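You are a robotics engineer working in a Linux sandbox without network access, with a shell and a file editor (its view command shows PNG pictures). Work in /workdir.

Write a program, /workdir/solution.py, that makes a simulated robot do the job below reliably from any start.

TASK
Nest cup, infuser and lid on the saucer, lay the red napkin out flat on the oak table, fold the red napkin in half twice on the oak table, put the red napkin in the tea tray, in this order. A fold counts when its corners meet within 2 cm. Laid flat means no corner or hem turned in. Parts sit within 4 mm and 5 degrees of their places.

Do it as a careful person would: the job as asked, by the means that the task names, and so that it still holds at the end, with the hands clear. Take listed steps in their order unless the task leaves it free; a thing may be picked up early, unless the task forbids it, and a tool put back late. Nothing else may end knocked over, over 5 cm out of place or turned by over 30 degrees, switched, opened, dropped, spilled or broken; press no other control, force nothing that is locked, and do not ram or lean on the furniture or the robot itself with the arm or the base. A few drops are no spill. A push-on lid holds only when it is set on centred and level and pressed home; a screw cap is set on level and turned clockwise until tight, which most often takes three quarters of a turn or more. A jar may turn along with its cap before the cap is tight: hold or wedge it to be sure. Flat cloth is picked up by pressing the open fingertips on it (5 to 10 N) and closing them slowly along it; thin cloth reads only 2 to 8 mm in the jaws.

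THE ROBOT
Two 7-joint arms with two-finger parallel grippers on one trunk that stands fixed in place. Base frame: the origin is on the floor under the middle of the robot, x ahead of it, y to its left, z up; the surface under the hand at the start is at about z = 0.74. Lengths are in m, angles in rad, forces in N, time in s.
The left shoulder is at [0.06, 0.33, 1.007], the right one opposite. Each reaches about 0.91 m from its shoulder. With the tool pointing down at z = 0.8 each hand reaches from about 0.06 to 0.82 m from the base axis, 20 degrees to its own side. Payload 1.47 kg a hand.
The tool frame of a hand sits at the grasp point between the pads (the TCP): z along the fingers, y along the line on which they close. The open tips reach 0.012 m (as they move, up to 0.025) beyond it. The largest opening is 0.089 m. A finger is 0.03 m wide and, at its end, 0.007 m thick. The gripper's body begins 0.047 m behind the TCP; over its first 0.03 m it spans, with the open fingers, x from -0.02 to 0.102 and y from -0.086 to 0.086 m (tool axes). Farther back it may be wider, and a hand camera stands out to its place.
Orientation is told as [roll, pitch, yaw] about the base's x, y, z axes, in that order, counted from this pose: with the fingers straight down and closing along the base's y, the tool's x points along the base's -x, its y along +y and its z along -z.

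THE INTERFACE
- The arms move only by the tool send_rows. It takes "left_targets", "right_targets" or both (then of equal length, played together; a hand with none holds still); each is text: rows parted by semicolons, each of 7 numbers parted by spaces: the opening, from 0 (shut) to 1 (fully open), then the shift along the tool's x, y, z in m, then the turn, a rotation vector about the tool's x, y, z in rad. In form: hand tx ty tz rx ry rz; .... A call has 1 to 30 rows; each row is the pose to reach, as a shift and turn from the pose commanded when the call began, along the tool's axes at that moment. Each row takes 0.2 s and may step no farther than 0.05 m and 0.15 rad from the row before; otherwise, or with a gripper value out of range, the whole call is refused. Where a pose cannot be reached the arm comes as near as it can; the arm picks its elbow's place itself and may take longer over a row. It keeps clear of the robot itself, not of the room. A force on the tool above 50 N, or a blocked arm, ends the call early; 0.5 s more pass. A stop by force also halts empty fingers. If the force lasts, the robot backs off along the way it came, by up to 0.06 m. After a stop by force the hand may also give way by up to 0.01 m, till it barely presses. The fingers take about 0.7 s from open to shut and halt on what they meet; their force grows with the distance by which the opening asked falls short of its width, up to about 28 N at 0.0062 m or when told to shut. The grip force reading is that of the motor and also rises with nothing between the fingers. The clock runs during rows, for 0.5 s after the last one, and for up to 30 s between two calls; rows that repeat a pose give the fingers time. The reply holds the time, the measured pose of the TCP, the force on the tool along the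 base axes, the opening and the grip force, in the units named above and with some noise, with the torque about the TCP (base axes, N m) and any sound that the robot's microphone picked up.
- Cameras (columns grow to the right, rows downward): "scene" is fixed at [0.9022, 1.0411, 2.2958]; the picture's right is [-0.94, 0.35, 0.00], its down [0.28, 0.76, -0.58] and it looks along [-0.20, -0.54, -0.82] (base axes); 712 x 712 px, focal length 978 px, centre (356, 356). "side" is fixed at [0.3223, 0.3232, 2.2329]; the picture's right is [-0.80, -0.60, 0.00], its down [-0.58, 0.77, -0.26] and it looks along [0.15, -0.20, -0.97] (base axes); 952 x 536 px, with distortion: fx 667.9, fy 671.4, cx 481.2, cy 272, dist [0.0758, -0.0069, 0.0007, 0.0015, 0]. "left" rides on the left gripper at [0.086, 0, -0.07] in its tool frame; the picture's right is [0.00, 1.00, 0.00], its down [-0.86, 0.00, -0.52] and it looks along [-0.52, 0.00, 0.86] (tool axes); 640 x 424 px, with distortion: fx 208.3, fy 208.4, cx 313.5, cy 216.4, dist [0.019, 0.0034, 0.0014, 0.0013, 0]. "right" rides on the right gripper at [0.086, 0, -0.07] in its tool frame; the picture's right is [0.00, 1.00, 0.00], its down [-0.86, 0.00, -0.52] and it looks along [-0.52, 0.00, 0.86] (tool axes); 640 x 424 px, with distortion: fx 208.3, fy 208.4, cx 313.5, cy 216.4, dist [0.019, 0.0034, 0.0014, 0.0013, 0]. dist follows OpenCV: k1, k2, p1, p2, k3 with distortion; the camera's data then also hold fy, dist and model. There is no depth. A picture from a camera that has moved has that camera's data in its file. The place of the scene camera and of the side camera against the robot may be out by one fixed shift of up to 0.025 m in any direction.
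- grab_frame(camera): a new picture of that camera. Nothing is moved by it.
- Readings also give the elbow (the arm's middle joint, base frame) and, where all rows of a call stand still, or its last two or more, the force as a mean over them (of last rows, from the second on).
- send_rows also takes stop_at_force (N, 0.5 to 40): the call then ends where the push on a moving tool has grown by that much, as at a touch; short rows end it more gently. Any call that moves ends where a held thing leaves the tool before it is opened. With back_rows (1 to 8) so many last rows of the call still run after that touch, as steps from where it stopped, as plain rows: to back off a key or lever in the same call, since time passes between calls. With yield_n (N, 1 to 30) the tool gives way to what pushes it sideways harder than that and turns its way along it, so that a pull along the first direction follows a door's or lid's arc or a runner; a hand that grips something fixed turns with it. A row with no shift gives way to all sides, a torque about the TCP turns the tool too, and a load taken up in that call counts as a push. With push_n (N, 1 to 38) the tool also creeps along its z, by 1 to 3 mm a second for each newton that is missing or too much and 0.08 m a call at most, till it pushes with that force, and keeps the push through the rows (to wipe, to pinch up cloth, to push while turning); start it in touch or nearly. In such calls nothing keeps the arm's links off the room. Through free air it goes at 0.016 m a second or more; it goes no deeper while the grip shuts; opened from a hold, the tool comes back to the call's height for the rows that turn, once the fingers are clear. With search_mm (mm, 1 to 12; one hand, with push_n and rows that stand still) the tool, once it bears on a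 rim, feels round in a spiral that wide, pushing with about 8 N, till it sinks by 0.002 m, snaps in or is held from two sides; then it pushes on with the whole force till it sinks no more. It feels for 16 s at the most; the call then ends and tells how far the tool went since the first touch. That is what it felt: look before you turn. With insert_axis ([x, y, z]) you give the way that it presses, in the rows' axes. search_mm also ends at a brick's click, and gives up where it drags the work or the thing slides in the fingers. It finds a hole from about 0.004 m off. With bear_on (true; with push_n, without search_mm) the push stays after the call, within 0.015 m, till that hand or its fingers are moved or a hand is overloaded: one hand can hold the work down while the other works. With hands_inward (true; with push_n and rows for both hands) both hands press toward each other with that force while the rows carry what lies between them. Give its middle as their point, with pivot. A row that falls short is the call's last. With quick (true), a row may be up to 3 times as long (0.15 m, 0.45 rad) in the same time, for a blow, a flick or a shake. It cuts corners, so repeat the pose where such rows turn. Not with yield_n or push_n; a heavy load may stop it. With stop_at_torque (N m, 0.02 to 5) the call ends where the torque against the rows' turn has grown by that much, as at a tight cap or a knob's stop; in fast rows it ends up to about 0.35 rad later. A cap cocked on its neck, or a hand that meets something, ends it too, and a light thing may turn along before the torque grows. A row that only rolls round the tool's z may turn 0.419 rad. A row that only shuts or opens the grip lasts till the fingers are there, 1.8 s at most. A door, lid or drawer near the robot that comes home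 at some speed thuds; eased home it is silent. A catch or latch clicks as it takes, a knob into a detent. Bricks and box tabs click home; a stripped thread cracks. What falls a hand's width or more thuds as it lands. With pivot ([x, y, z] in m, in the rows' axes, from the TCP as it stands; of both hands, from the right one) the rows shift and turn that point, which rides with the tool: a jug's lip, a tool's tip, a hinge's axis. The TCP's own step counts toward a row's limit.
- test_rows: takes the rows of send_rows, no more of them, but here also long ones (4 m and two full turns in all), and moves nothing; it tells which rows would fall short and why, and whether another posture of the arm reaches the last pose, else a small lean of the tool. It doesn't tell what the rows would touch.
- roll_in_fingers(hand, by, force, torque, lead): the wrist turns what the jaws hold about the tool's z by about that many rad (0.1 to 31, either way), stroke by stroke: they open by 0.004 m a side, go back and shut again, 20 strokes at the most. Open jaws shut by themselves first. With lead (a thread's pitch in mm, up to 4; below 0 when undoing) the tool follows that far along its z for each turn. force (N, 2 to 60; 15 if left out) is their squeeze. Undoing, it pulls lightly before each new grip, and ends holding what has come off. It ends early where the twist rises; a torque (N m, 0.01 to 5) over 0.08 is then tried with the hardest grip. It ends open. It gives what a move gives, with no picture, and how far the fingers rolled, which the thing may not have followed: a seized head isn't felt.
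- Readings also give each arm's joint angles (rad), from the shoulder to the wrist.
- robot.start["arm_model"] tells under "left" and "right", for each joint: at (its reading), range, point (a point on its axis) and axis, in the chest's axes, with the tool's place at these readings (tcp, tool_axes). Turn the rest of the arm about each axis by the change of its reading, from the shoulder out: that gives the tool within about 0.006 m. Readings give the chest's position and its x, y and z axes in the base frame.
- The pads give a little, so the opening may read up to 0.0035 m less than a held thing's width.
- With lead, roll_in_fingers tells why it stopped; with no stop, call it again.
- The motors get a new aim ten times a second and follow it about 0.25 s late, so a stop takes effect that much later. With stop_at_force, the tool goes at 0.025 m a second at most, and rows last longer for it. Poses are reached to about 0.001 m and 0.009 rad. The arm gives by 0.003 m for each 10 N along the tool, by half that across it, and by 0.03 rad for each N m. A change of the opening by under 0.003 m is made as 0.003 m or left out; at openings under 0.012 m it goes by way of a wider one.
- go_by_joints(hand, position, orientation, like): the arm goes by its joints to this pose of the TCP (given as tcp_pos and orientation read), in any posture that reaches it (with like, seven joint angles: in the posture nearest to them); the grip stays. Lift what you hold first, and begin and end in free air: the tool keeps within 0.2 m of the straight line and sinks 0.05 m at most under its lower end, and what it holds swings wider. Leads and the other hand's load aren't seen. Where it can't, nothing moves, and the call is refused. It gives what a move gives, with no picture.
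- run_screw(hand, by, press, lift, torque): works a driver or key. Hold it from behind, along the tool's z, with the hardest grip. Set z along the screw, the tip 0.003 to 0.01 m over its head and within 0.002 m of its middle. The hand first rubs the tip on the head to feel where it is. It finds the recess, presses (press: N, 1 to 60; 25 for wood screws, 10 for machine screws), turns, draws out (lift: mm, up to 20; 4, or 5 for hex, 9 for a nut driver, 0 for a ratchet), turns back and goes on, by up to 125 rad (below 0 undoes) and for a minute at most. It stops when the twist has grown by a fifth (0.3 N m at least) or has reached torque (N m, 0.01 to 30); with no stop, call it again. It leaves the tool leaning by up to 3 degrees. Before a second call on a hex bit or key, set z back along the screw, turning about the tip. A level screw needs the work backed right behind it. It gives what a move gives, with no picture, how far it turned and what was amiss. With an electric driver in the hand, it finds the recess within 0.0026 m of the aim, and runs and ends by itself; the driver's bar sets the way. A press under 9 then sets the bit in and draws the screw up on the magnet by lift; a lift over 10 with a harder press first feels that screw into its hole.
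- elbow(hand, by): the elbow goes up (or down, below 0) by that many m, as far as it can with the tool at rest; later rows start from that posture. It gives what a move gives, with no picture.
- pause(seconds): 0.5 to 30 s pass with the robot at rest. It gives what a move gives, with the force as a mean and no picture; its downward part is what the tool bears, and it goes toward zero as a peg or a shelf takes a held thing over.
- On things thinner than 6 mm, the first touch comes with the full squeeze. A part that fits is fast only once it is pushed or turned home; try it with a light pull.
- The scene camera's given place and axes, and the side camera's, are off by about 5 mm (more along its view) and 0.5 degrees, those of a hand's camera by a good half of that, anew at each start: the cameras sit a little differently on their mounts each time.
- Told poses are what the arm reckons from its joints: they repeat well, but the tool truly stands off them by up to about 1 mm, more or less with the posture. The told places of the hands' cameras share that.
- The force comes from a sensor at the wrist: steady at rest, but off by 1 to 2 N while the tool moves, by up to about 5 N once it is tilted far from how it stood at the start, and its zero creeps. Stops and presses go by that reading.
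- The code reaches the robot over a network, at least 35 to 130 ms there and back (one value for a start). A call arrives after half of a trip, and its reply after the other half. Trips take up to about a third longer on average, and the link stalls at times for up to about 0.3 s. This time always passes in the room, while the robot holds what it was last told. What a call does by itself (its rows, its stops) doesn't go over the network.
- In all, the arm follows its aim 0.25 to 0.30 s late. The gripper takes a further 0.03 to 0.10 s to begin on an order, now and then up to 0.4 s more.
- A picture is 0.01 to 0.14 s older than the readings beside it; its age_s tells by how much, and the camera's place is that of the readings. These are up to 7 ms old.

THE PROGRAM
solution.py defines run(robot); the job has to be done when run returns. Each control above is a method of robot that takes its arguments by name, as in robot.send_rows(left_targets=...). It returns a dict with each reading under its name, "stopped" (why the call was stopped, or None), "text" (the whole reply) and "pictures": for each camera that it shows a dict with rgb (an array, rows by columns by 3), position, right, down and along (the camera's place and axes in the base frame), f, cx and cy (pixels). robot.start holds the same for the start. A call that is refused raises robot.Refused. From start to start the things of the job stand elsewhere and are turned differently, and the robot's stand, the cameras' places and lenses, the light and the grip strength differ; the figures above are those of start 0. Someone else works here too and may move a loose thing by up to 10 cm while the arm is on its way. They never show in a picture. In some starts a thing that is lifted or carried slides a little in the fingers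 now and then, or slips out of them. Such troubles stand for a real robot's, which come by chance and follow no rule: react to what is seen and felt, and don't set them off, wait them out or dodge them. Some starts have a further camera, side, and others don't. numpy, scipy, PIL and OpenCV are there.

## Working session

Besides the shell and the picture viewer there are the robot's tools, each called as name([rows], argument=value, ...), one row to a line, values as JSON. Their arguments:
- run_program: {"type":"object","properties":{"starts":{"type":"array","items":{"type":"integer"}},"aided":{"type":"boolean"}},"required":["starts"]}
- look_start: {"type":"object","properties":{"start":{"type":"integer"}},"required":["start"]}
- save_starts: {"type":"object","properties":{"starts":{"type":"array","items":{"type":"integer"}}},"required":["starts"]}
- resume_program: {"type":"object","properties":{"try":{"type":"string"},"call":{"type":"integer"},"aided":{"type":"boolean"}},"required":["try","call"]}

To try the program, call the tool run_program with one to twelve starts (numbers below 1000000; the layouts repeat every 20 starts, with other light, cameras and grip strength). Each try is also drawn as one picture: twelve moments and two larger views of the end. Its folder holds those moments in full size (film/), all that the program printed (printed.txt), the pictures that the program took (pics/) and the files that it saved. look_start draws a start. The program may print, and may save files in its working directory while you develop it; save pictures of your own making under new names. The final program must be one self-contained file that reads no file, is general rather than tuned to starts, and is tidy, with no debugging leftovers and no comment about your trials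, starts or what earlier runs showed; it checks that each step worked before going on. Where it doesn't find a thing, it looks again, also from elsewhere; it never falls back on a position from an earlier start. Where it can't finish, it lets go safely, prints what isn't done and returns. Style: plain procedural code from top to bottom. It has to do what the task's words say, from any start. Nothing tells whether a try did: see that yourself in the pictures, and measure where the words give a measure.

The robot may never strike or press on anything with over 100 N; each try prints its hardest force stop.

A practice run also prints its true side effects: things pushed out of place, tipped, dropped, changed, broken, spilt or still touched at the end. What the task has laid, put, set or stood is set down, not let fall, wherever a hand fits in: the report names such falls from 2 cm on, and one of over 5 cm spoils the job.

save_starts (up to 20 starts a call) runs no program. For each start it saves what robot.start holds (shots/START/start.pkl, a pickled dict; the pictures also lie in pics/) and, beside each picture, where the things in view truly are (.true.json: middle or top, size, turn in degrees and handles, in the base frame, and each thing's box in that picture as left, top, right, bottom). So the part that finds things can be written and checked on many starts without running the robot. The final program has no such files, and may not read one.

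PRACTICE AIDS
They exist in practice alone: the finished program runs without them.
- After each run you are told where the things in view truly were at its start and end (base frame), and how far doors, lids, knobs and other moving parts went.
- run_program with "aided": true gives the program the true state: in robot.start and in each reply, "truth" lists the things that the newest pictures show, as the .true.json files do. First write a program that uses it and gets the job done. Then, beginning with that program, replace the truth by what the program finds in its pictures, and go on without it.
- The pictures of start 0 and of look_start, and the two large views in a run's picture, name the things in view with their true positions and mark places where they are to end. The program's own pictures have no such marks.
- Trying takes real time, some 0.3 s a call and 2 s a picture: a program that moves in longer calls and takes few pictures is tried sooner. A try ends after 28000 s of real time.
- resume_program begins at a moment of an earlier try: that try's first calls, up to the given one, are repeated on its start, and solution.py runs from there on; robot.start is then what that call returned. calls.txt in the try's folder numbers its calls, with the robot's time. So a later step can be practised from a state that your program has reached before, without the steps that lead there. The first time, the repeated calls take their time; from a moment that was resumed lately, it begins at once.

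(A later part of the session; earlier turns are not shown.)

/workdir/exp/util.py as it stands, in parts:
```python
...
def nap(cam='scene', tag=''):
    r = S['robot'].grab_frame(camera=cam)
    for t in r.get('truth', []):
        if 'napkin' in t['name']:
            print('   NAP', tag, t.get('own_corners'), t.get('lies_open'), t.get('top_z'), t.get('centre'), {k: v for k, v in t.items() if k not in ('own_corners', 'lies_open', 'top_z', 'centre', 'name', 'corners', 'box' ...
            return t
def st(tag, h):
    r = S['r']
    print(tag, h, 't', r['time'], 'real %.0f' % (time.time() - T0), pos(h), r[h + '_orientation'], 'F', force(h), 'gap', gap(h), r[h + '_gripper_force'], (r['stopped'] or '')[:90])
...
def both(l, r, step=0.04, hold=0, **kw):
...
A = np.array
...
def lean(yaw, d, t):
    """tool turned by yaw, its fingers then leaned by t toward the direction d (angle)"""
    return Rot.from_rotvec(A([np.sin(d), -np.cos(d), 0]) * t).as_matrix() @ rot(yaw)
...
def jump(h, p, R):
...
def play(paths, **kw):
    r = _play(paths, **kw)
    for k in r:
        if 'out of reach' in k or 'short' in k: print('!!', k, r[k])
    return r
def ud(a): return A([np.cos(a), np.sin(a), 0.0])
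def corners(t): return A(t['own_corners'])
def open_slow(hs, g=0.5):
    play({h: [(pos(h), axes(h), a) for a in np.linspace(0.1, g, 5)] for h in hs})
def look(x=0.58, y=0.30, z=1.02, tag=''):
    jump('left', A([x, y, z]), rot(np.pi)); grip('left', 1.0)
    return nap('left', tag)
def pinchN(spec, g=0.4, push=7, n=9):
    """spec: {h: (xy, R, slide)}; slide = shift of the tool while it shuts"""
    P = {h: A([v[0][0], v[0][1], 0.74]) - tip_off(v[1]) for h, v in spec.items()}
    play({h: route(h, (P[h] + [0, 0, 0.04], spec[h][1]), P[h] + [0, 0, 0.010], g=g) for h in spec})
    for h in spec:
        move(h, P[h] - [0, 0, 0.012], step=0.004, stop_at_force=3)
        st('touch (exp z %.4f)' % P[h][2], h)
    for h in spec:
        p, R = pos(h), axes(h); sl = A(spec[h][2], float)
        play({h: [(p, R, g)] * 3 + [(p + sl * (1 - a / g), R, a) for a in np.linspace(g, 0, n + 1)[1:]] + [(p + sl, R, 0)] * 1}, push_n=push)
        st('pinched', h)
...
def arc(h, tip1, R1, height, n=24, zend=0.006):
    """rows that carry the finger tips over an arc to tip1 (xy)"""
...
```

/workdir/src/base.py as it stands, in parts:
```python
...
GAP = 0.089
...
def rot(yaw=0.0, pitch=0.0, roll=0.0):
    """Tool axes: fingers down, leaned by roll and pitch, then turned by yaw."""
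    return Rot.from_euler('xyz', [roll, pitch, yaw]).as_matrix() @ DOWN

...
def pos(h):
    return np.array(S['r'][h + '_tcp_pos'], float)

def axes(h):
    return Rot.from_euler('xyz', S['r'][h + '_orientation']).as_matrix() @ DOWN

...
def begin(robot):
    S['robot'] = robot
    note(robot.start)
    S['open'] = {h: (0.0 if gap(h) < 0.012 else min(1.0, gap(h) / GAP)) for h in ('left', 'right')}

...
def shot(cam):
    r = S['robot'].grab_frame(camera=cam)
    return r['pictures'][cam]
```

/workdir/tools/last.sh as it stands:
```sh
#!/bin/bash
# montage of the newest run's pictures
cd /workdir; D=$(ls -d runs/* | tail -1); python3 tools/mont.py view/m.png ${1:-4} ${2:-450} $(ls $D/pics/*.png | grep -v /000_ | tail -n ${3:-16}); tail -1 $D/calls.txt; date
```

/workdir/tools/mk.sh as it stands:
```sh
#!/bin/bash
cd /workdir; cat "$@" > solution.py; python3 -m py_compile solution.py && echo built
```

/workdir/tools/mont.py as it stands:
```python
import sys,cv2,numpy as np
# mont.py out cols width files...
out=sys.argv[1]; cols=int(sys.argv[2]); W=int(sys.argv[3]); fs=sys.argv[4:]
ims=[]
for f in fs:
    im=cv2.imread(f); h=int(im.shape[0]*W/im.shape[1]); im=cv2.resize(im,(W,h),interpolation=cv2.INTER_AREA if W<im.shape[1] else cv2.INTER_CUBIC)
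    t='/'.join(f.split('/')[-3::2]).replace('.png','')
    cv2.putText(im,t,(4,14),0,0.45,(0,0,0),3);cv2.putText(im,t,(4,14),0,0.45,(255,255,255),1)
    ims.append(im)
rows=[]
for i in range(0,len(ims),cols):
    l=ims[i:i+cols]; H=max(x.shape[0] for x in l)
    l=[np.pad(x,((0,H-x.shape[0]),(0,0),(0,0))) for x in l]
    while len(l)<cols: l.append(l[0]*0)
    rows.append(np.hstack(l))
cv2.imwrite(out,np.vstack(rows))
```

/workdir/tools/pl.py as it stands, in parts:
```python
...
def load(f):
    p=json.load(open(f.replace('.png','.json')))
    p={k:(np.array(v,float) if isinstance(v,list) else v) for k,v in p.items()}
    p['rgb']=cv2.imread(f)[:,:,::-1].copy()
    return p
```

View /workdir/view/m.png

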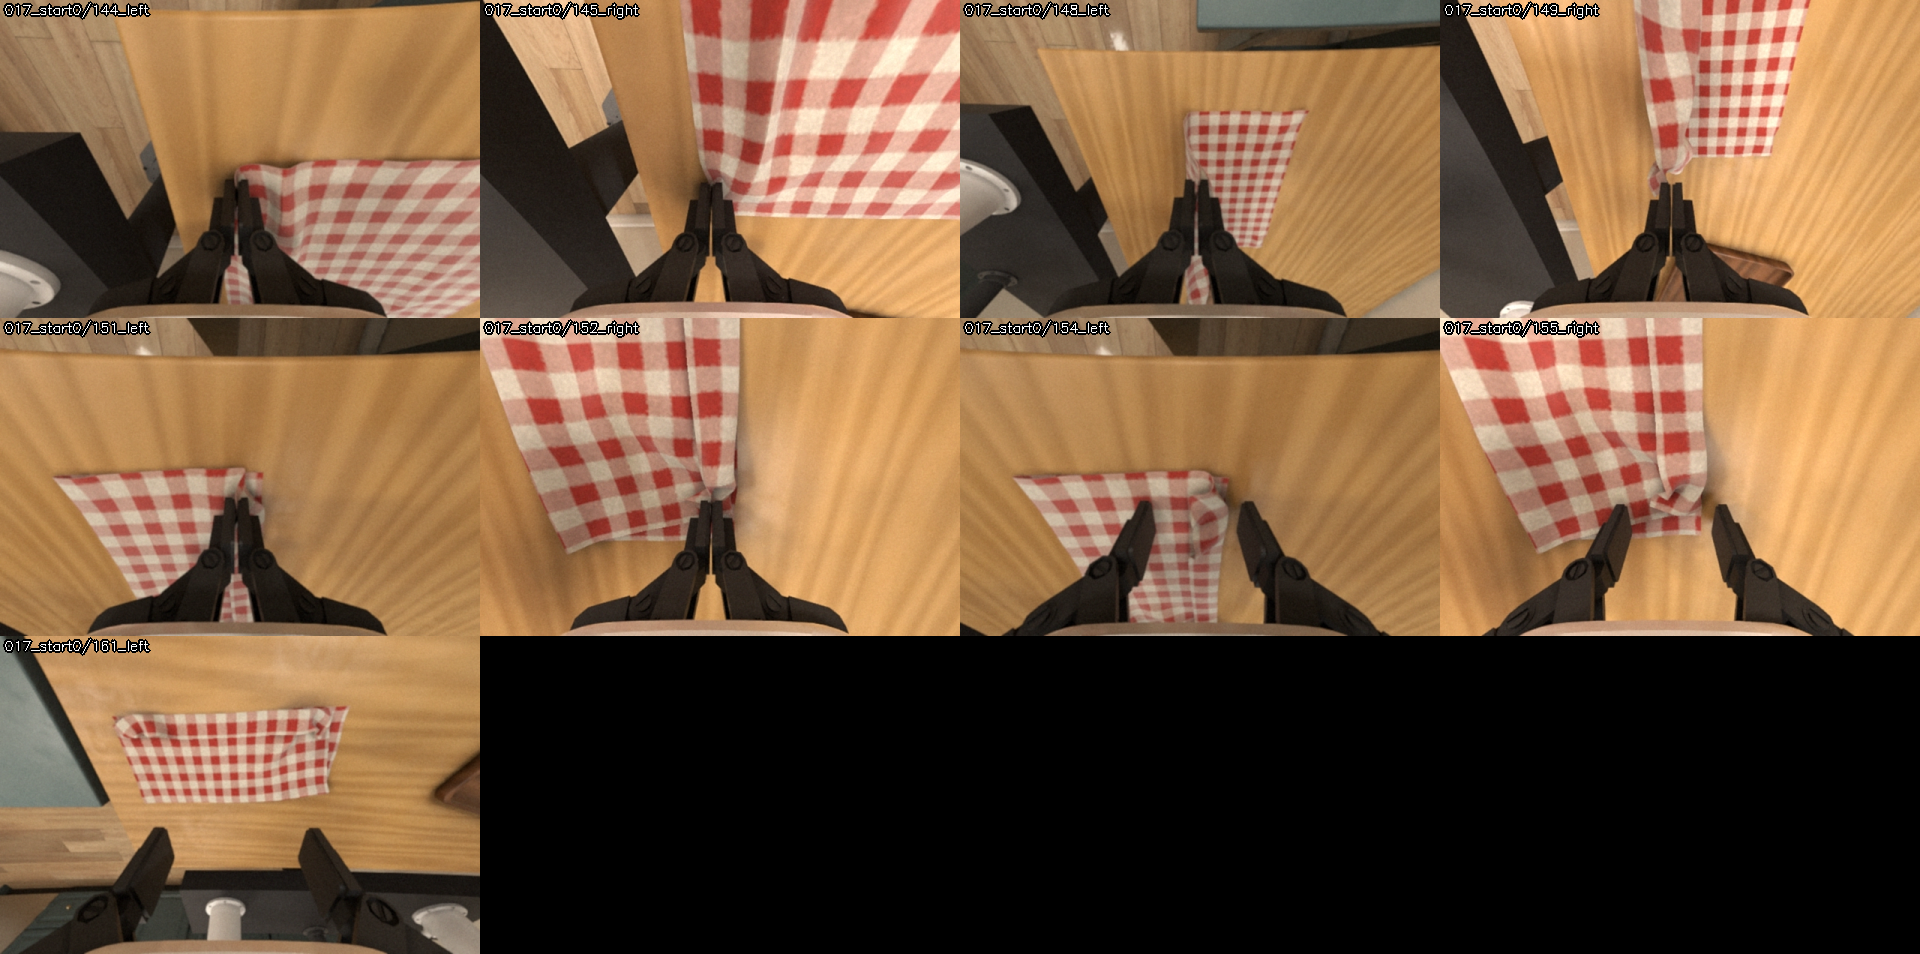

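```bash
cd /workdir; cat > exp/f5.py <<'EOF'
def run(robot):
    begin(robot)
    C = corners(nap('left'))
    g = 0.33; ins = 0.015
    xl = C[3] + ins * ud(-0.785); xr = C[2] + ins * ud(0.785)
    Rl = rot(2.356); Rr = lean(-2.356, 0.785, 0.7)
    jump('left', A([xl[0], xl[1], 0.84]), Rl)
    jump('right', A([xr[0], xr[1], 0.84]), Rr)
    pinchN({'left': (xl, Rl, [0, 0, 0]), 'right': (xr, Rr, [0, 0, 0])}, g=g)
    C = corners(nap('left')); shot('right')
    pl, pr = pos('left'), pos('right') + Rr[:, 2] * 0.0255
    w = np.linalg.norm((pl - pr)[:2]); print('w', w)
    m = (C[0] + C[1]) / 2; e = (C[0] - C[1]) / np.linalg.norm(C[0] - C[1])
    R1 = lean(2.356, 2.0, 0.35)
    a, b = arc('left', m + e * w / 2 - [0.015, 0, 0], Rl, 0.14), arc('right', m - e * w / 2 - [0.015, 0, 0], R1, 0.14)
    play({'left': a[:12], 'right': b[:12]}); nap('scene')
    play({'left': a[12:], 'right': b[12:]})
    st('end', 'left'); st('end', 'right'); nap('left'); shot('right')
    open_slow(('left', 'right'), 0.6); nap('left'); shot('right')
    both([pos('left') + [0, 0, 0.07]], [pos('right') + [0.0, 0, 0.07]])
    jump('right', A([0.40, -0.12, 0.95]), rot(np.pi))
    look(0.55, 0.30, 0.93)
EOF
tools/mk.sh src/base.py exp/util.py exp/f5.py
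```

```text
built
```

resume_program(try="015_start0", call=101, aided=true)

```text
start 0: the program ran to its end; ended at 205 s after 23 calls; force stops 0; side effects: none; picture: runs/018_start0/film.png
truly, at the start (base frame, m): green cup middle [0.584, -0.339, 0.783], turned -108.0 degrees; steel infuser middle [0.48, -0.305, 0.777], turned -108.0 degrees; green lid middle [0.563, -0.227, 0.761], turned -108.0 degrees; red napkin middle [0.708, 0.429, 0.758], its own corners [[0.748, 0.464, 0.741], [0.803, 0.397, 0.744], [0.682, 0.284, 0.741], [0.596, 0.501, 0.741]], 32% lying open; oak table top [0.674, -0.085, 0.74], turned 90.0 degrees; tea tray top [0.538, -0.303, 0.746], turned 72.0 degrees; tea tray middle [0.538, -0.303, 0.751], turned 72.0 degrees; saucer middle [0.49, -0.453, 0.752], turned -108.0 degrees
truly, at the end (base frame, m): green cup middle [0.584, -0.339, 0.783], turned -108.0 degrees; steel infuser middle [0.48, -0.305, 0.777], turned -108.0 degrees; green lid middle [0.563, -0.227, 0.761], turned -108.0 degrees; red napkin middle [0.508, 0.284, 0.743], its own corners [[0.607, 0.474, 0.745], [0.628, 0.137, 0.741], [0.576, 0.125, 0.76], [0.325, 0.325, 0.741]], 63% lying open; oak table top [0.674, -0.085, 0.74], turned 90.0 degrees; tea tray top [0.538, -0.303, 0.746], turned 72.0 degrees; tea tray middle [0.538, -0.303, 0.751], turned 72.0 degrees; saucer middle [0.49, -0.453, 0.752], turned -108.0 degrees
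   NAP  [[0.604, 0.475, 0.747], [0.625, 0.142, 0.741], [0.294, 0.139, 0.741], [0.293, 0.455, 0.741]] 0.95 0.755 [0.454, 0.301, 0.742] {}
jump left took 2.2 [0.447, -0.789, -0.979, 2.852, -0.792, 0.976, -0.63] [-0.09, 0.45, 1.234] [-0.0005 -0.0004 -0.0003] None
jump right took 2.6 [2.04, 0.419, -0.848, 2.482, 0.15, -0.246, 0.401] [0.0272, -0.177, 1.26] [ 0.0002  0.0007 -0.0003] None
touch (exp z 0.7655) left t 170.6 real 7 [0.3044 0.4447 0.7664] [0.002, 0.004, 2.354] F [-0.4  0.2  1.2] gap 0.0297 0.4 stopped in row 5 (left hand): the force on the tool changed by as much as was asked; the c
touch (exp z 0.7653) right t 172.0 real 10 [0.2978 0.1428 0.7687] [0.0, 0.698, -2.351] F [0.8 0.4 2.2] gap 0.0288 0.0 stopped in row 4 (right hand): the force on the tool changed by as much as was asked; the 
pinched left t 180.3 real 26 [0.3051 0.4453 0.7661] [0.0, 0.007, 2.354] F [ 0.4 -0.1  3.7] gap 0.0007 1.1 
pinched right t 185.1 real 37 [0.3009 0.1452 0.7683] [0.0, 0.708, -2.349] F [1.6 0.7 8.1] gap 0.0016 28.1 
   NAP  [[0.609, 0.474, 0.747], [0.618, 0.139, 0.741], [0.298, 0.143, 0.74], [0.29, 0.464, 0.74]] 0.91 0.76 [0.453, 0.304, 0.742] {}
w 0.28858146244218147
   NAP  [[0.608, 0.474, 0.746], [0.618, 0.139, 0.741], [0.436, 0.159, 0.887], [0.292, 0.377, 0.741]] 0.73 0.887 [0.477, 0.292, 0.758] {}
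end left t 192.2 real 58 [0.5947 0.4509 0.7709] [0.003, 0.0, 2.354] F [-0.2  0.2  0.1] gap 0.0007 0.0 
end right t 192.2 real 58 [0.6052 0.1545 0.7725] [-0.124, -0.333, 2.379] F [1.  0.8 1.8] gap 0.0016 28.2 
   NAP  [[0.607, 0.474, 0.745], [0.627, 0.137, 0.741], [0.589, 0.173, 0.761], [0.325, 0.325, 0.741]] 0.63 0.769 [0.509, 0.285, 0.743] {}
   NAP  [[0.607, 0.474, 0.745], [0.627, 0.137, 0.741], [0.555, 0.14, 0.773], [0.325, 0.325, 0.741]] 0.63 0.773 [0.507, 0.284, 0.743] {}
jump right took 3.4 [0.517, -0.211, 0.033, 2.316, 0.012, 1.037, 0.543] [0.0502, -0.3339, 1.304] [0.0005 0.0005 0.0003] None
jump left took 3.3 [0.082, 0.108, -0.023, 2.021, 0.005, 1.014, 0.059] [0.1439, 0.3241, 1.2931] [ 0.     -0.0003 -0.0003] None
   NAP  [[0.607, 0.474, 0.745], [0.628, 0.137, 0.741], [0.576, 0.125, 0.76], [0.325, 0.325, 0.741]] 0.63 0.769 [0.508, 0.284, 0.743] {}
```

```bash
cd /workdir; tools/last.sh 4 480 8
```

```text
124 205.3 s grab_frame
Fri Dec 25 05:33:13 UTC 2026
```

View /workdir/view/m.png

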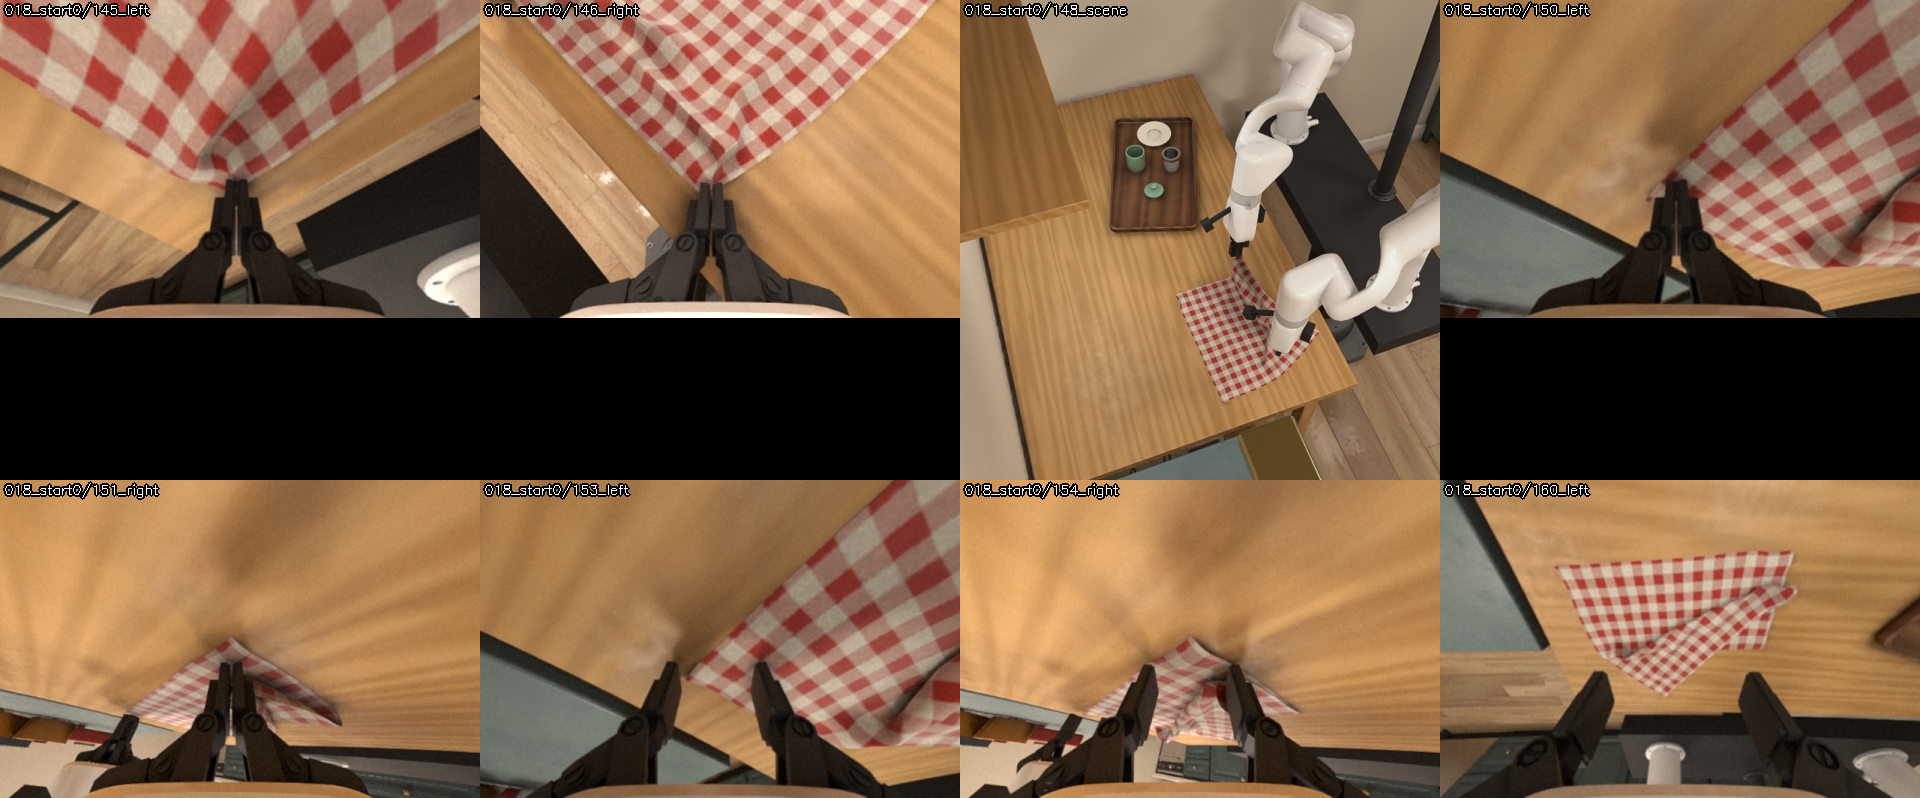

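```bash
cd /workdir; python3 - <<'EOF'
s=open('exp/util.py').read()
s=s.replace("play({h: [(p, R, g)] * 3 + [(p + sl * (1 - a / g), R, a) for a in np.linspace(g, 0, n + 1)[1:]] + [(p + sl, R, 0)] * 1}, push_n=push)",
"play({h: [(p, R, g)] * 3 + [(p + sl * (1 - a / g), R, a) for a in np.linspace(g, 0.1, int(round((g - 0.1) / 0.06)) + 1)[1:]] + [(p + sl, R, 0)] * 2}, push_n=push)")
open('exp/util.py','w').write(s)
EOF
sed -i 's/g = 0.33; ins = 0.015/g = 0.36; ins = 0.018/' exp/f5.py
tools/mk.sh src/base.py exp/util.py exp/f5.py
```

```text
built
```

resume_program(try="015_start0", call=101, aided=true)

```text
start 0: the program ran to its end; ended at 216 s after 23 calls; force stops 0; side effects: none; picture: runs/019_start0/film.png
truly, at the start (base frame, m): green cup middle [0.584, -0.339, 0.783], turned -108.0 degrees; steel infuser middle [0.48, -0.305, 0.777], turned -108.0 degrees; green lid middle [0.563, -0.227, 0.761], turned -108.0 degrees; red napkin middle [0.708, 0.429, 0.758], its own corners [[0.748, 0.464, 0.741], [0.803, 0.397, 0.744], [0.682, 0.284, 0.741], [0.596, 0.501, 0.741]], 32% lying open; oak table top [0.674, -0.085, 0.74], turned 90.0 degrees; tea tray top [0.538, -0.303, 0.746], turned 72.0 degrees; tea tray middle [0.538, -0.303, 0.751], turned 72.0 degrees; saucer middle [0.49, -0.453, 0.752], turned -108.0 degrees
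truly, at the end (base frame, m): green cup middle [0.584, -0.339, 0.783], turned -108.0 degrees; steel infuser middle [0.48, -0.305, 0.777], turned -108.0 degrees; green lid middle [0.563, -0.227, 0.761], turned -108.0 degrees; red napkin middle [0.552, 0.299, 0.743], its own corners [[0.613, 0.467, 0.742], [0.621, 0.13, 0.741], [0.596, 0.178, 0.78], [0.569, 0.453, 0.75]], 45% lying open; oak table top [0.674, -0.085, 0.74], turned 90.0 degrees; tea tray top [0.538, -0.303, 0.746], turned 72.0 degrees; tea tray middle [0.538, -0.303, 0.751], turned 72.0 degrees; saucer middle [0.49, -0.453, 0.752], turned -108.0 degrees
   NAP  [[0.604, 0.475, 0.747], [0.625, 0.142, 0.741], [0.294, 0.139, 0.741], [0.293, 0.455, 0.741]] 0.95 0.755 [0.454, 0.301, 0.742] {}
jump left took 2.1 [0.459, -0.787, -0.981, 2.85, -0.796, 0.97, -0.621] [-0.088, 0.452, 1.235] [-0.0003 -0.0003 -0.0004] None
jump right took 3.3 [2.042, 0.428, -0.881, 2.478, 0.014, -0.246, 0.517] [0.0272, -0.176, 1.26] [-0.0003  0.0001 -0.0004] None
touch (exp z 0.7655) left t 171.2 real 7 [0.3061 0.4419 0.7664] [0.005, -0.002, 2.354] F [-0.3 -0.3  1.1] gap 0.0315 0.0 stopped in row 5 (left hand): the force on the tool changed by as much as was asked; the c
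touch (exp z 0.7653) right t 172.6 real 9 [0.3008 0.144  0.7687] [0.005, 0.703, -2.354] F [0.8 0.4 2.2] gap 0.032 0.1 stopped in row 4 (right hand): the force on the tool changed by as much as was asked; the 
pinched left t 184.8 real 33 [0.3073 0.4428 0.7658] [0.002, 0.002, 2.356] F [-1.6 -0.6 10.9] gap 0.0021 3.7 
pinched right t 193.1 real 52 [0.3027 0.1478 0.7685] [0.0, 0.708, -2.36] F [ 0.9 -0.2  8.8] gap 0.0016 22.7 
   NAP  [[0.609, 0.473, 0.747], [0.616, 0.138, 0.741], [0.297, 0.142, 0.74], [0.293, 0.456, 0.753]] 0.9 0.761 [0.452, 0.303, 0.742] {}
w 0.2832781020725591
   NAP  [[0.609, 0.472, 0.747], [0.616, 0.138, 0.741], [0.432, 0.161, 0.889], [0.436, 0.459, 0.893]] 0.54 0.893 [0.495, 0.305, 0.779] {}
end left t 199.8 real 80 [0.5939 0.4464 0.7707] [0.005, -0.002, 2.356] F [ 0.  -0.5 -0.4] gap 0.0021 3.8 
end right t 199.8 real 80 [0.6042 0.1554 0.7733] [-0.122, -0.33, 2.379] F [1.  1.3 2.3] gap 0.0016 22.1 
   NAP  [[0.609, 0.468, 0.741], [0.62, 0.13, 0.741], [0.586, 0.176, 0.767], [0.581, 0.459, 0.76]] 0.44 0.769 [0.552, 0.3, 0.743] {}
   NAP  [[0.611, 0.467, 0.744], [0.621, 0.13, 0.741], [0.595, 0.176, 0.78], [0.56, 0.443, 0.751]] 0.44 0.78 [0.552, 0.299, 0.743] {}
jump right took 2.6 [0.52, -0.213, 0.03, 2.318, 0.01, 1.037, 0.546] [0.05, -0.334, 1.3039] [-0.0002 -0.0004 -0.0004] None
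jump left took 3.3 [0.113, 0.108, -0.054, 2.019, 0.005, 1.014, 0.052] [0.144, 0.323, 1.2929] [ 0.0007 -0.0002  0.0003] None
   NAP  [[0.613, 0.467, 0.742], [0.621, 0.13, 0.741], [0.596, 0.178, 0.78], [0.569, 0.453, 0.75]] 0.45 0.78 [0.552, 0.299, 0.743] {}
```

```bash
cd /workdir; tools/last.sh 3 600 6
```

```text
124 215.8 s grab_frame
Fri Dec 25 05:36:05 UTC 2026
```

View /workdir/view/m.png

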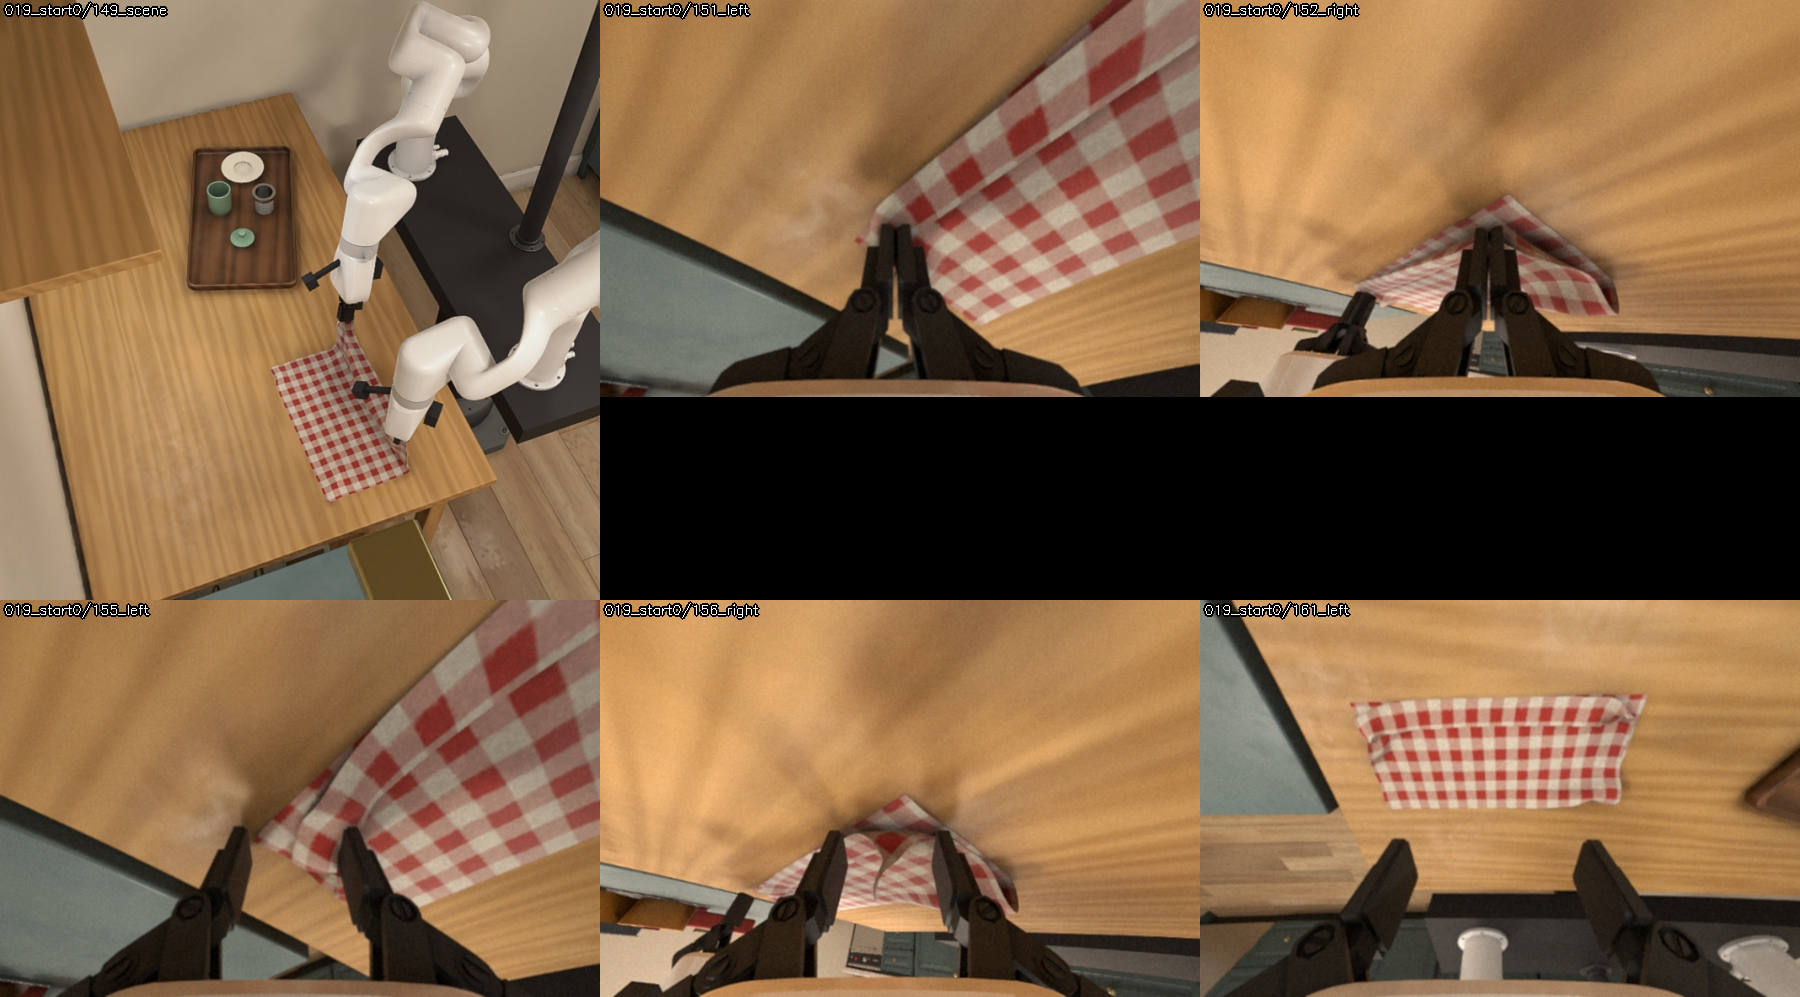

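```bash
cd /workdir; cat > exp/f6.py <<'EOF'
def run(robot):
    begin(robot)
    C = corners(nap('left'))
    g = 0.4; il, ir = 0.024, 0.032
    dl, dr = ud(-0.785), ud(0.785)
    xl = C[3] + (il - g * GAP / 2) * dl; xr = C[2] + (ir - g * GAP / 2) * dr
    Rl = rot(-2.356); Rr = rot(-0.785)
    jump('left', A([xl[0], xl[1], 0.84]), Rl)
    jump('right', A([xr[0], xr[1], 0.84]), Rr)
    pinchN({'left': (xl, Rl, dl * 0.016), 'right': (xr, Rr, dr * 0.016)}, g=g)
    C = corners(nap('left')); shot('right')
    pl, pr = pos('left'), pos('right')
    w = np.linalg.norm((pl - pr)[:2]); print('w', w)
    m = (C[0] + C[1]) / 2; e = (C[0] - C[1]) / np.linalg.norm(C[0] - C[1])
    a, b = arc('left', m + e * w / 2 - [0.018, 0, 0], rot(-0.785), 0.14), arc('right', m - e * w / 2 - [0.018, 0, 0], lean(-2.356, 0.785, 0.2), 0.14)
    play({'left': a[:12], 'right': b[:12]}); nap('scene')
    play({'left': a[12:], 'right': b[12:]})
    st('end', 'left'); st('end', 'right'); nap('left'); shot('right')
    open_slow(('left', 'right'), 0.6); nap('left'); shot('right')
    both([pos('left') + [0, 0, 0.07]], [pos('right') + [0.0, 0, 0.07]])
    jump('right', A([0.40, -0.12, 0.95]), rot(np.pi))
    look(0.55, 0.30, 0.93)
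EOF
tools/mk.sh src/base.py exp/util.py exp/f6.py
```

```text
built
```

resume_program(try="015_start0", call=101, aided=true)

```text
start 0: the program ran to its end; ended at 197 s after 23 calls; force stops 0; side effects: none; picture: runs/020_start0/film.png
truly, at the start (base frame, m): green cup middle [0.584, -0.339, 0.783], turned -108.0 degrees; steel infuser middle [0.48, -0.305, 0.777], turned -108.0 degrees; green lid middle [0.563, -0.227, 0.761], turned -108.0 degrees; red napkin middle [0.708, 0.429, 0.758], its own corners [[0.748, 0.464, 0.741], [0.803, 0.397, 0.744], [0.682, 0.284, 0.741], [0.596, 0.501, 0.741]], 32% lying open; oak table top [0.674, -0.085, 0.74], turned 90.0 degrees; tea tray top [0.538, -0.303, 0.746], turned 72.0 degrees; tea tray middle [0.538, -0.303, 0.751], turned 72.0 degrees; saucer middle [0.49, -0.453, 0.752], turned -108.0 degrees
truly, at the end (base frame, m): green cup middle [0.584, -0.339, 0.783], turned -108.0 degrees; steel infuser middle [0.48, -0.305, 0.777], turned -108.0 degrees; green lid middle [0.563, -0.227, 0.761], turned -108.0 degrees; red napkin middle [0.543, 0.302, 0.743], its own corners [[0.602, 0.473, 0.747], [0.628, 0.141, 0.741], [0.583, 0.17, 0.767], [0.594, 0.438, 0.754]], 46% lying open; oak table top [0.674, -0.085, 0.74], turned 90.0 degrees; tea tray top [0.538, -0.303, 0.746], turned 72.0 degrees; tea tray middle [0.538, -0.303, 0.751], turned 72.0 degrees; saucer middle [0.49, -0.453, 0.752], turned -108.0 degrees
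   NAP  [[0.604, 0.475, 0.747], [0.625, 0.142, 0.741], [0.294, 0.139, 0.741], [0.293, 0.455, 0.741]] 0.95 0.755 [0.454, 0.301, 0.742] {}
jump left took 2.0 [0.367, -0.768, -0.937, 2.868, -0.759, 0.948, 0.883] [-0.094, 0.435, 1.239] [-0.0002 -0.     -0.0006] None
jump right took 3.6 [0.803, 0.394, 0.323, 1.932, -0.164, 0.84, -1.148] [0.1582, -0.204, 1.258] [ 0.0002 -0.0001  0.    ] None
touch (exp z 0.7655) left t 171.5 real 8 [0.2975 0.4517 0.7659] [0.0, -0.002, -2.355] F [-0.2  0.3  1.4] gap 0.0361 0.1 stopped in row 5 (left hand): the force on the tool changed by as much as was asked; the c
touch (exp z 0.7655) right t 173.1 real 10 [0.3041 0.1492 0.7658] [0.002, 0.0, -0.791] F [-0.6  0.1  1.1] gap 0.0361 0.0 stopped in row 5 (right hand): the force on the tool changed by as much as was asked; the 
pinched left t 175.8 real 16 [0.3103 0.4404 0.7658] [-0.004, 0.002, -2.351] F [-1.5  1.2  8.3] gap 0.0016 15.1 
pinched right t 178.4 real 22 [0.3154 0.1618 0.7659] [0.009, 0.0, -0.79] F [-1.8 -1.2  6.8] gap 0.0016 15.6 
   NAP  [[0.605, 0.475, 0.747], [0.625, 0.142, 0.741], [0.316, 0.161, 0.74], [0.311, 0.441, 0.741]] 0.93 0.757 [0.454, 0.301, 0.742] {}
w 0.2784448958052562
   NAP  [[0.604, 0.474, 0.747], [0.626, 0.142, 0.741], [0.46, 0.165, 0.879], [0.447, 0.444, 0.88]] 0.53 0.892 [0.494, 0.301, 0.782] {}
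end left t 186.4 real 45 [0.5891 0.4477 0.7727] [-0.002, -0.005, -0.783] F [-0.1  0.1 -0.2] gap 0.0021 15.4 
end right t 186.4 real 45 [0.6017 0.1652 0.7724] [-0.002, 0.197, -2.354] F [-0.1  0.4  0.7] gap 0.0016 15.6 
   NAP  [[0.602, 0.473, 0.747], [0.628, 0.14, 0.741], [0.605, 0.169, 0.747], [0.589, 0.447, 0.748]] 0.46 0.768 [0.544, 0.302, 0.743] {}
   NAP  [[0.602, 0.473, 0.747], [0.627, 0.142, 0.741], [0.585, 0.186, 0.75], [0.578, 0.425, 0.763]] 0.46 0.769 [0.543, 0.302, 0.743] {}
jump right took 2.4 [0.564, -0.215, -0.009, 2.32, -0.003, 1.037, 0.56] [0.051, -0.336, 1.3039] [-0.001  -0.0002 -0.0002] None
jump left took 2.8 [0.094, 0.103, -0.035, 2.026, 0.005, 1.009, 0.056] [0.142, 0.324, 1.2929] [-0.0003 -0.0006  0.0005] None
   NAP  [[0.602, 0.473, 0.747], [0.628, 0.141, 0.741], [0.583, 0.17, 0.767], [0.594, 0.438, 0.754]] 0.46 0.771 [0.543, 0.302, 0.743] {}
```

```bash
cd /workdir; tools/last.sh 4 480 8
```

```text
124 197.2 s grab_frame
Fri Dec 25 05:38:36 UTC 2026
```

View /workdir/view/m.png

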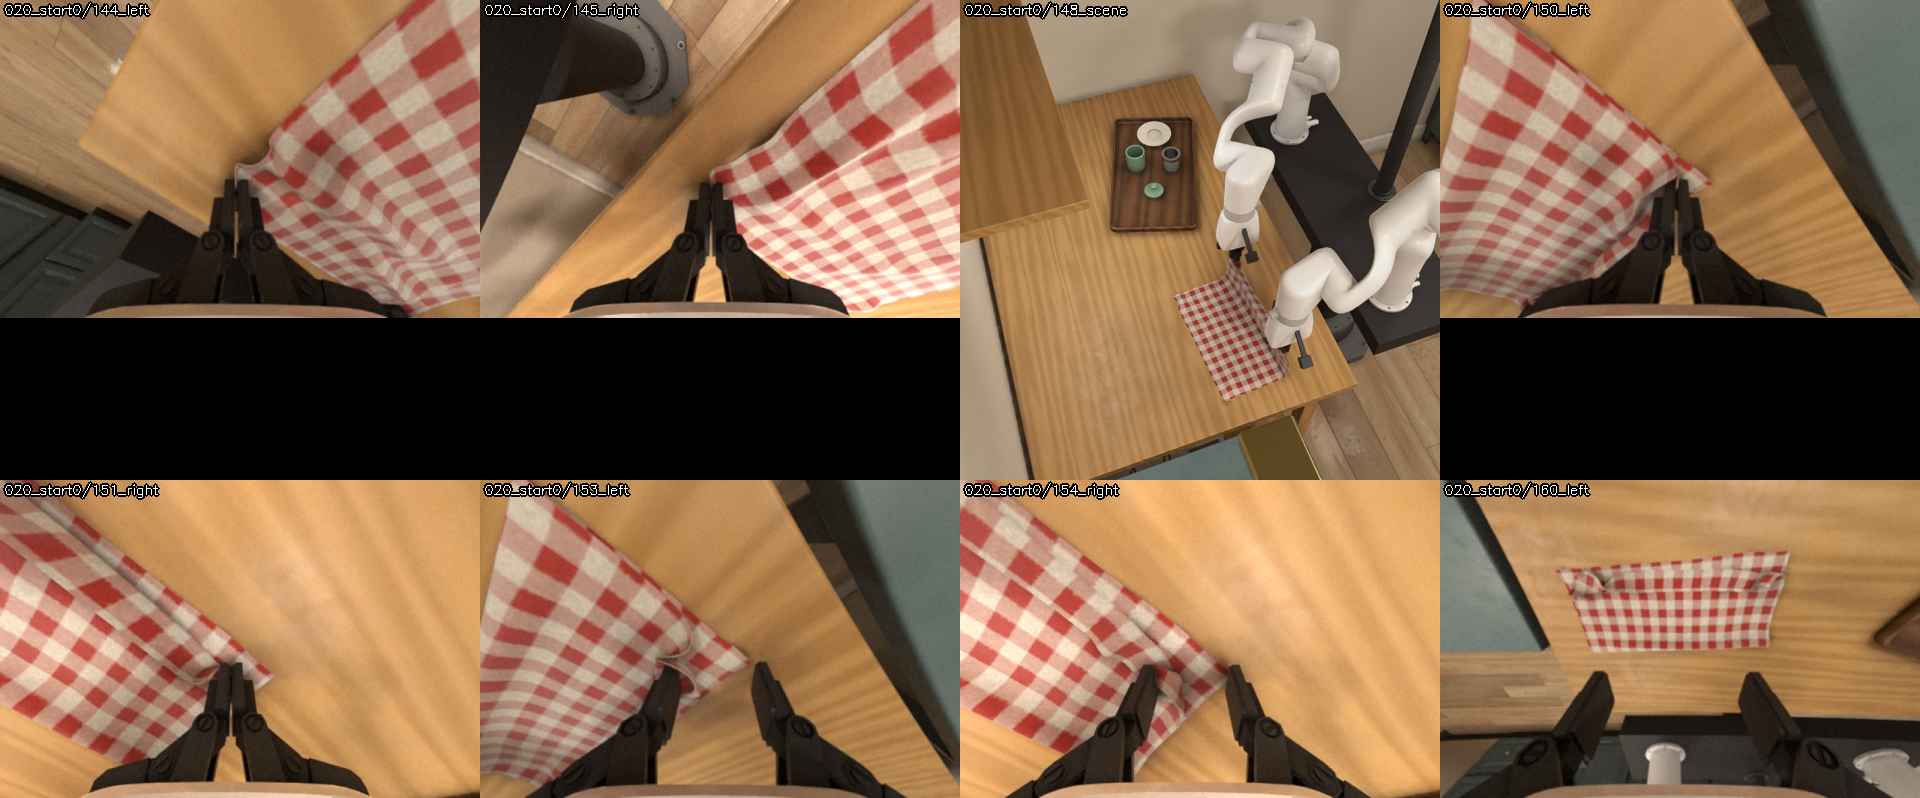

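```bash
cd /workdir; python3 -c "
import pickle;s=pickle.load(open('shots/0/start.pkl','rb'));print(s['arm_model']['left']['range'],s['arm_model']['right']['range'])"
cat >> exp/util.py <<'EOF'
def tip(h): return pos(h) + axes(h)[:, 2] * 0.0255
def tips(l, r, Rl, Rr, **kw):
    return both([(A(p) - Rl[:, 2] * 0.0255, Rl) for p in l], [(A(p) - Rr[:, 2] * 0.0255, Rr) for p in r], **kw)
EOF
cat > exp/f7.py <<'EOF'
def run(robot):
    begin(robot)
    C = corners(nap('left'))
    g = 0.4; ins = 0.021
    xl = C[0] + ins * ud(-2.356); xr = C[1] + ins * ud(2.356)
    Rl = rot(-2.356); Rr = lean(2.356, 0.6, 0.0)
    Rr = lean(2.356, -0.785, 0.25)
    Rr = lean(2.356, 2.356, 0.3)
    jump('left', A([xl[0], xl[1], 0.84]), Rl)
    jump('right', A([xr[0], xr[1], 0.84]), Rr)
    pinchN({'left': (xl, Rl, [0, 0, 0]), 'right': (xr, Rr, [0, 0, 0])}, g=g)
    C = corners(nap('left')); shot('right')
    print('w', np.linalg.norm(tip('left') - tip('right')))
    Rr = lean(2.356, 1.0, 0.3); yl, yr = 0.42, 0.135
    def go(ps, **kw): tips([[x, yl, z] for x, z in ps], [[x, yr, z] for x, z in ps], Rl, Rr, **kw)
    go([(0.58, 0.80), (0.54, 0.95), (0.53, 1.085)], step=0.025, hold=4)
    st('up', 'left'); st('up', 'right'); nap('scene')
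    go([(0.50, 1.06), (0.33, 0.93)], step=0.025)
    st('half', 'left'); st('half', 'right'); nap('scene'); shot('left'); shot('right')
    C = corners(nap('left'))
    tl = C[3] + 0.021 * ud(-2.356); tr = C[2] + 0.021 * ud(2.356)
    tl[2] = tr[2] = 0.747
    a, b = tip('left'), tip('right')
    tips([a + [0.05, 0, -0.04], tl + [-0.03, 0, 0.04], tl], [b + [0.05, 0, -0.04], tr + [-0.03, 0, 0.04], tr], Rl, Rr, step=0.02)
    st('end', 'left'); st('end', 'right'); nap('left'); shot('right')
    open_slow(('left', 'right'), 0.6); nap('left'); shot('right')
    both([pos('left') + [0, 0, 0.07]], [pos('right') + [0.0, 0, 0.07]])
    jump('right', A([0.40, -0.12, 0.95]), rot(np.pi))
    look(0.48, 0.28, 0.93)
EOF
tools/mk.sh src/base.py exp/util.py exp/f7.py
```

```text
[[-3.05433, 3.05433], [-2.02458, 2.05949], [-3.05433, 3.05433], [-0.05236, 3.15905], [-3.05433, 3.05433], [-1.65806, 3.10669], [-3.05433, 3.05433]] [[-3.05433, 3.05433], [-2.02458, 2.05949], [-3.05433, 3.05433], [-0.05236, 3.15905], [-3.05433, 3.05433], [-1.65806, 3.10669], [-3.05433, 3.05433]]
built
```

resume_program(try="015_start0", call=101, aided=true)

```text
start 0: the program crashed; ended at 165 s after 3 calls; force stops 0; side effects: none; picture: runs/021_start0/film.png
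truly, at the start (base frame, m): green cup middle [0.584, -0.339, 0.783], turned -108.0 degrees; steel infuser middle [0.48, -0.305, 0.777], turned -108.0 degrees; green lid middle [0.563, -0.227, 0.761], turned -108.0 degrees; red napkin middle [0.708, 0.429, 0.758], its own corners [[0.748, 0.464, 0.741], [0.803, 0.397, 0.744], [0.682, 0.284, 0.741], [0.596, 0.501, 0.741]], 32% lying open; oak table top [0.674, -0.085, 0.74], turned 90.0 degrees; tea tray top [0.538, -0.303, 0.746], turned 72.0 degrees; tea tray middle [0.538, -0.303, 0.751], turned 72.0 degrees; saucer middle [0.49, -0.453, 0.752], turned -108.0 degrees
truly, at the end (base frame, m): green cup middle [0.584, -0.339, 0.783], turned -108.0 degrees; steel infuser middle [0.48, -0.305, 0.777], turned -108.0 degrees; green lid middle [0.563, -0.227, 0.761], turned -108.0 degrees; red napkin middle [0.454, 0.301, 0.742], its own corners [[0.604, 0.475, 0.747], [0.625, 0.142, 0.741], [0.294, 0.139, 0.741], [0.293, 0.455, 0.741]], 95% lying open; oak table top [0.674, -0.085, 0.74], turned 90.0 degrees; tea tray top [0.538, -0.303, 0.746], turned 72.0 degrees; tea tray middle [0.538, -0.303, 0.751], turned 72.0 degrees; saucer middle [0.49, -0.453, 0.752], turned -108.0 degrees; red tape gun middle [0.668, 0.834, 0.769], turned 10.0 degrees; tap leaflet middle [0.805, 0.425, 0.525], turned -179.0 degrees
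   NAP  [[0.604, 0.475, 0.747], [0.625, 0.142, 0.741], [0.294, 0.139, 0.741], [0.293, 0.455, 0.741]] 0.95 0.755 [0.454, 0.301, 0.742] {}
jump left took 1.6 [-0.033, 0.412, -0.23, 1.892, 0.124, 0.859, 0.457] [0.224, 0.348, 1.255] [-0.0001  0.0008  0.    ] None
Traceback (most recent call last):
  File "solution.py", line 206, in run
    jump('right', A([xr[0], xr[1], 0.84]), Rr)
    ~~~~^^^^^^^^^^^^^^^^^^^^^^^^^^^^^^^^^^^^^^
  File "solution.py", line 156, in jump
    r = note(S['robot'].go_by_joints(hand=h, position=[float(v) for v in p], orientation=[float(v) for v in Rot.from_matrix(R @ DOWN).as_euler('xyz')], like=[float(v) for v in like]))
             ~~~~~~~~~~~~~~~~~~~~~~~^^^^^^^^^^^^^^^^^^^^^^^^^^^^^^^^^^^^^^^^^^^^^^^^^^^^^^^^^^^^^^^^^^^^^^^^^^^^^^^^^^^^^^^^^^^^^^^^^^^^^^^^^^^^^^^^^^^^^^^^^^^^^^^^^^^^^^^^^^^^^^^^^^
Refused: it found no way there; nothing moved
```

```bash
cd /workdir; tools/last.sh 4 480 12
```

```text
103 164.8 s go_by_joints
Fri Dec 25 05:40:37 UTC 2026
```

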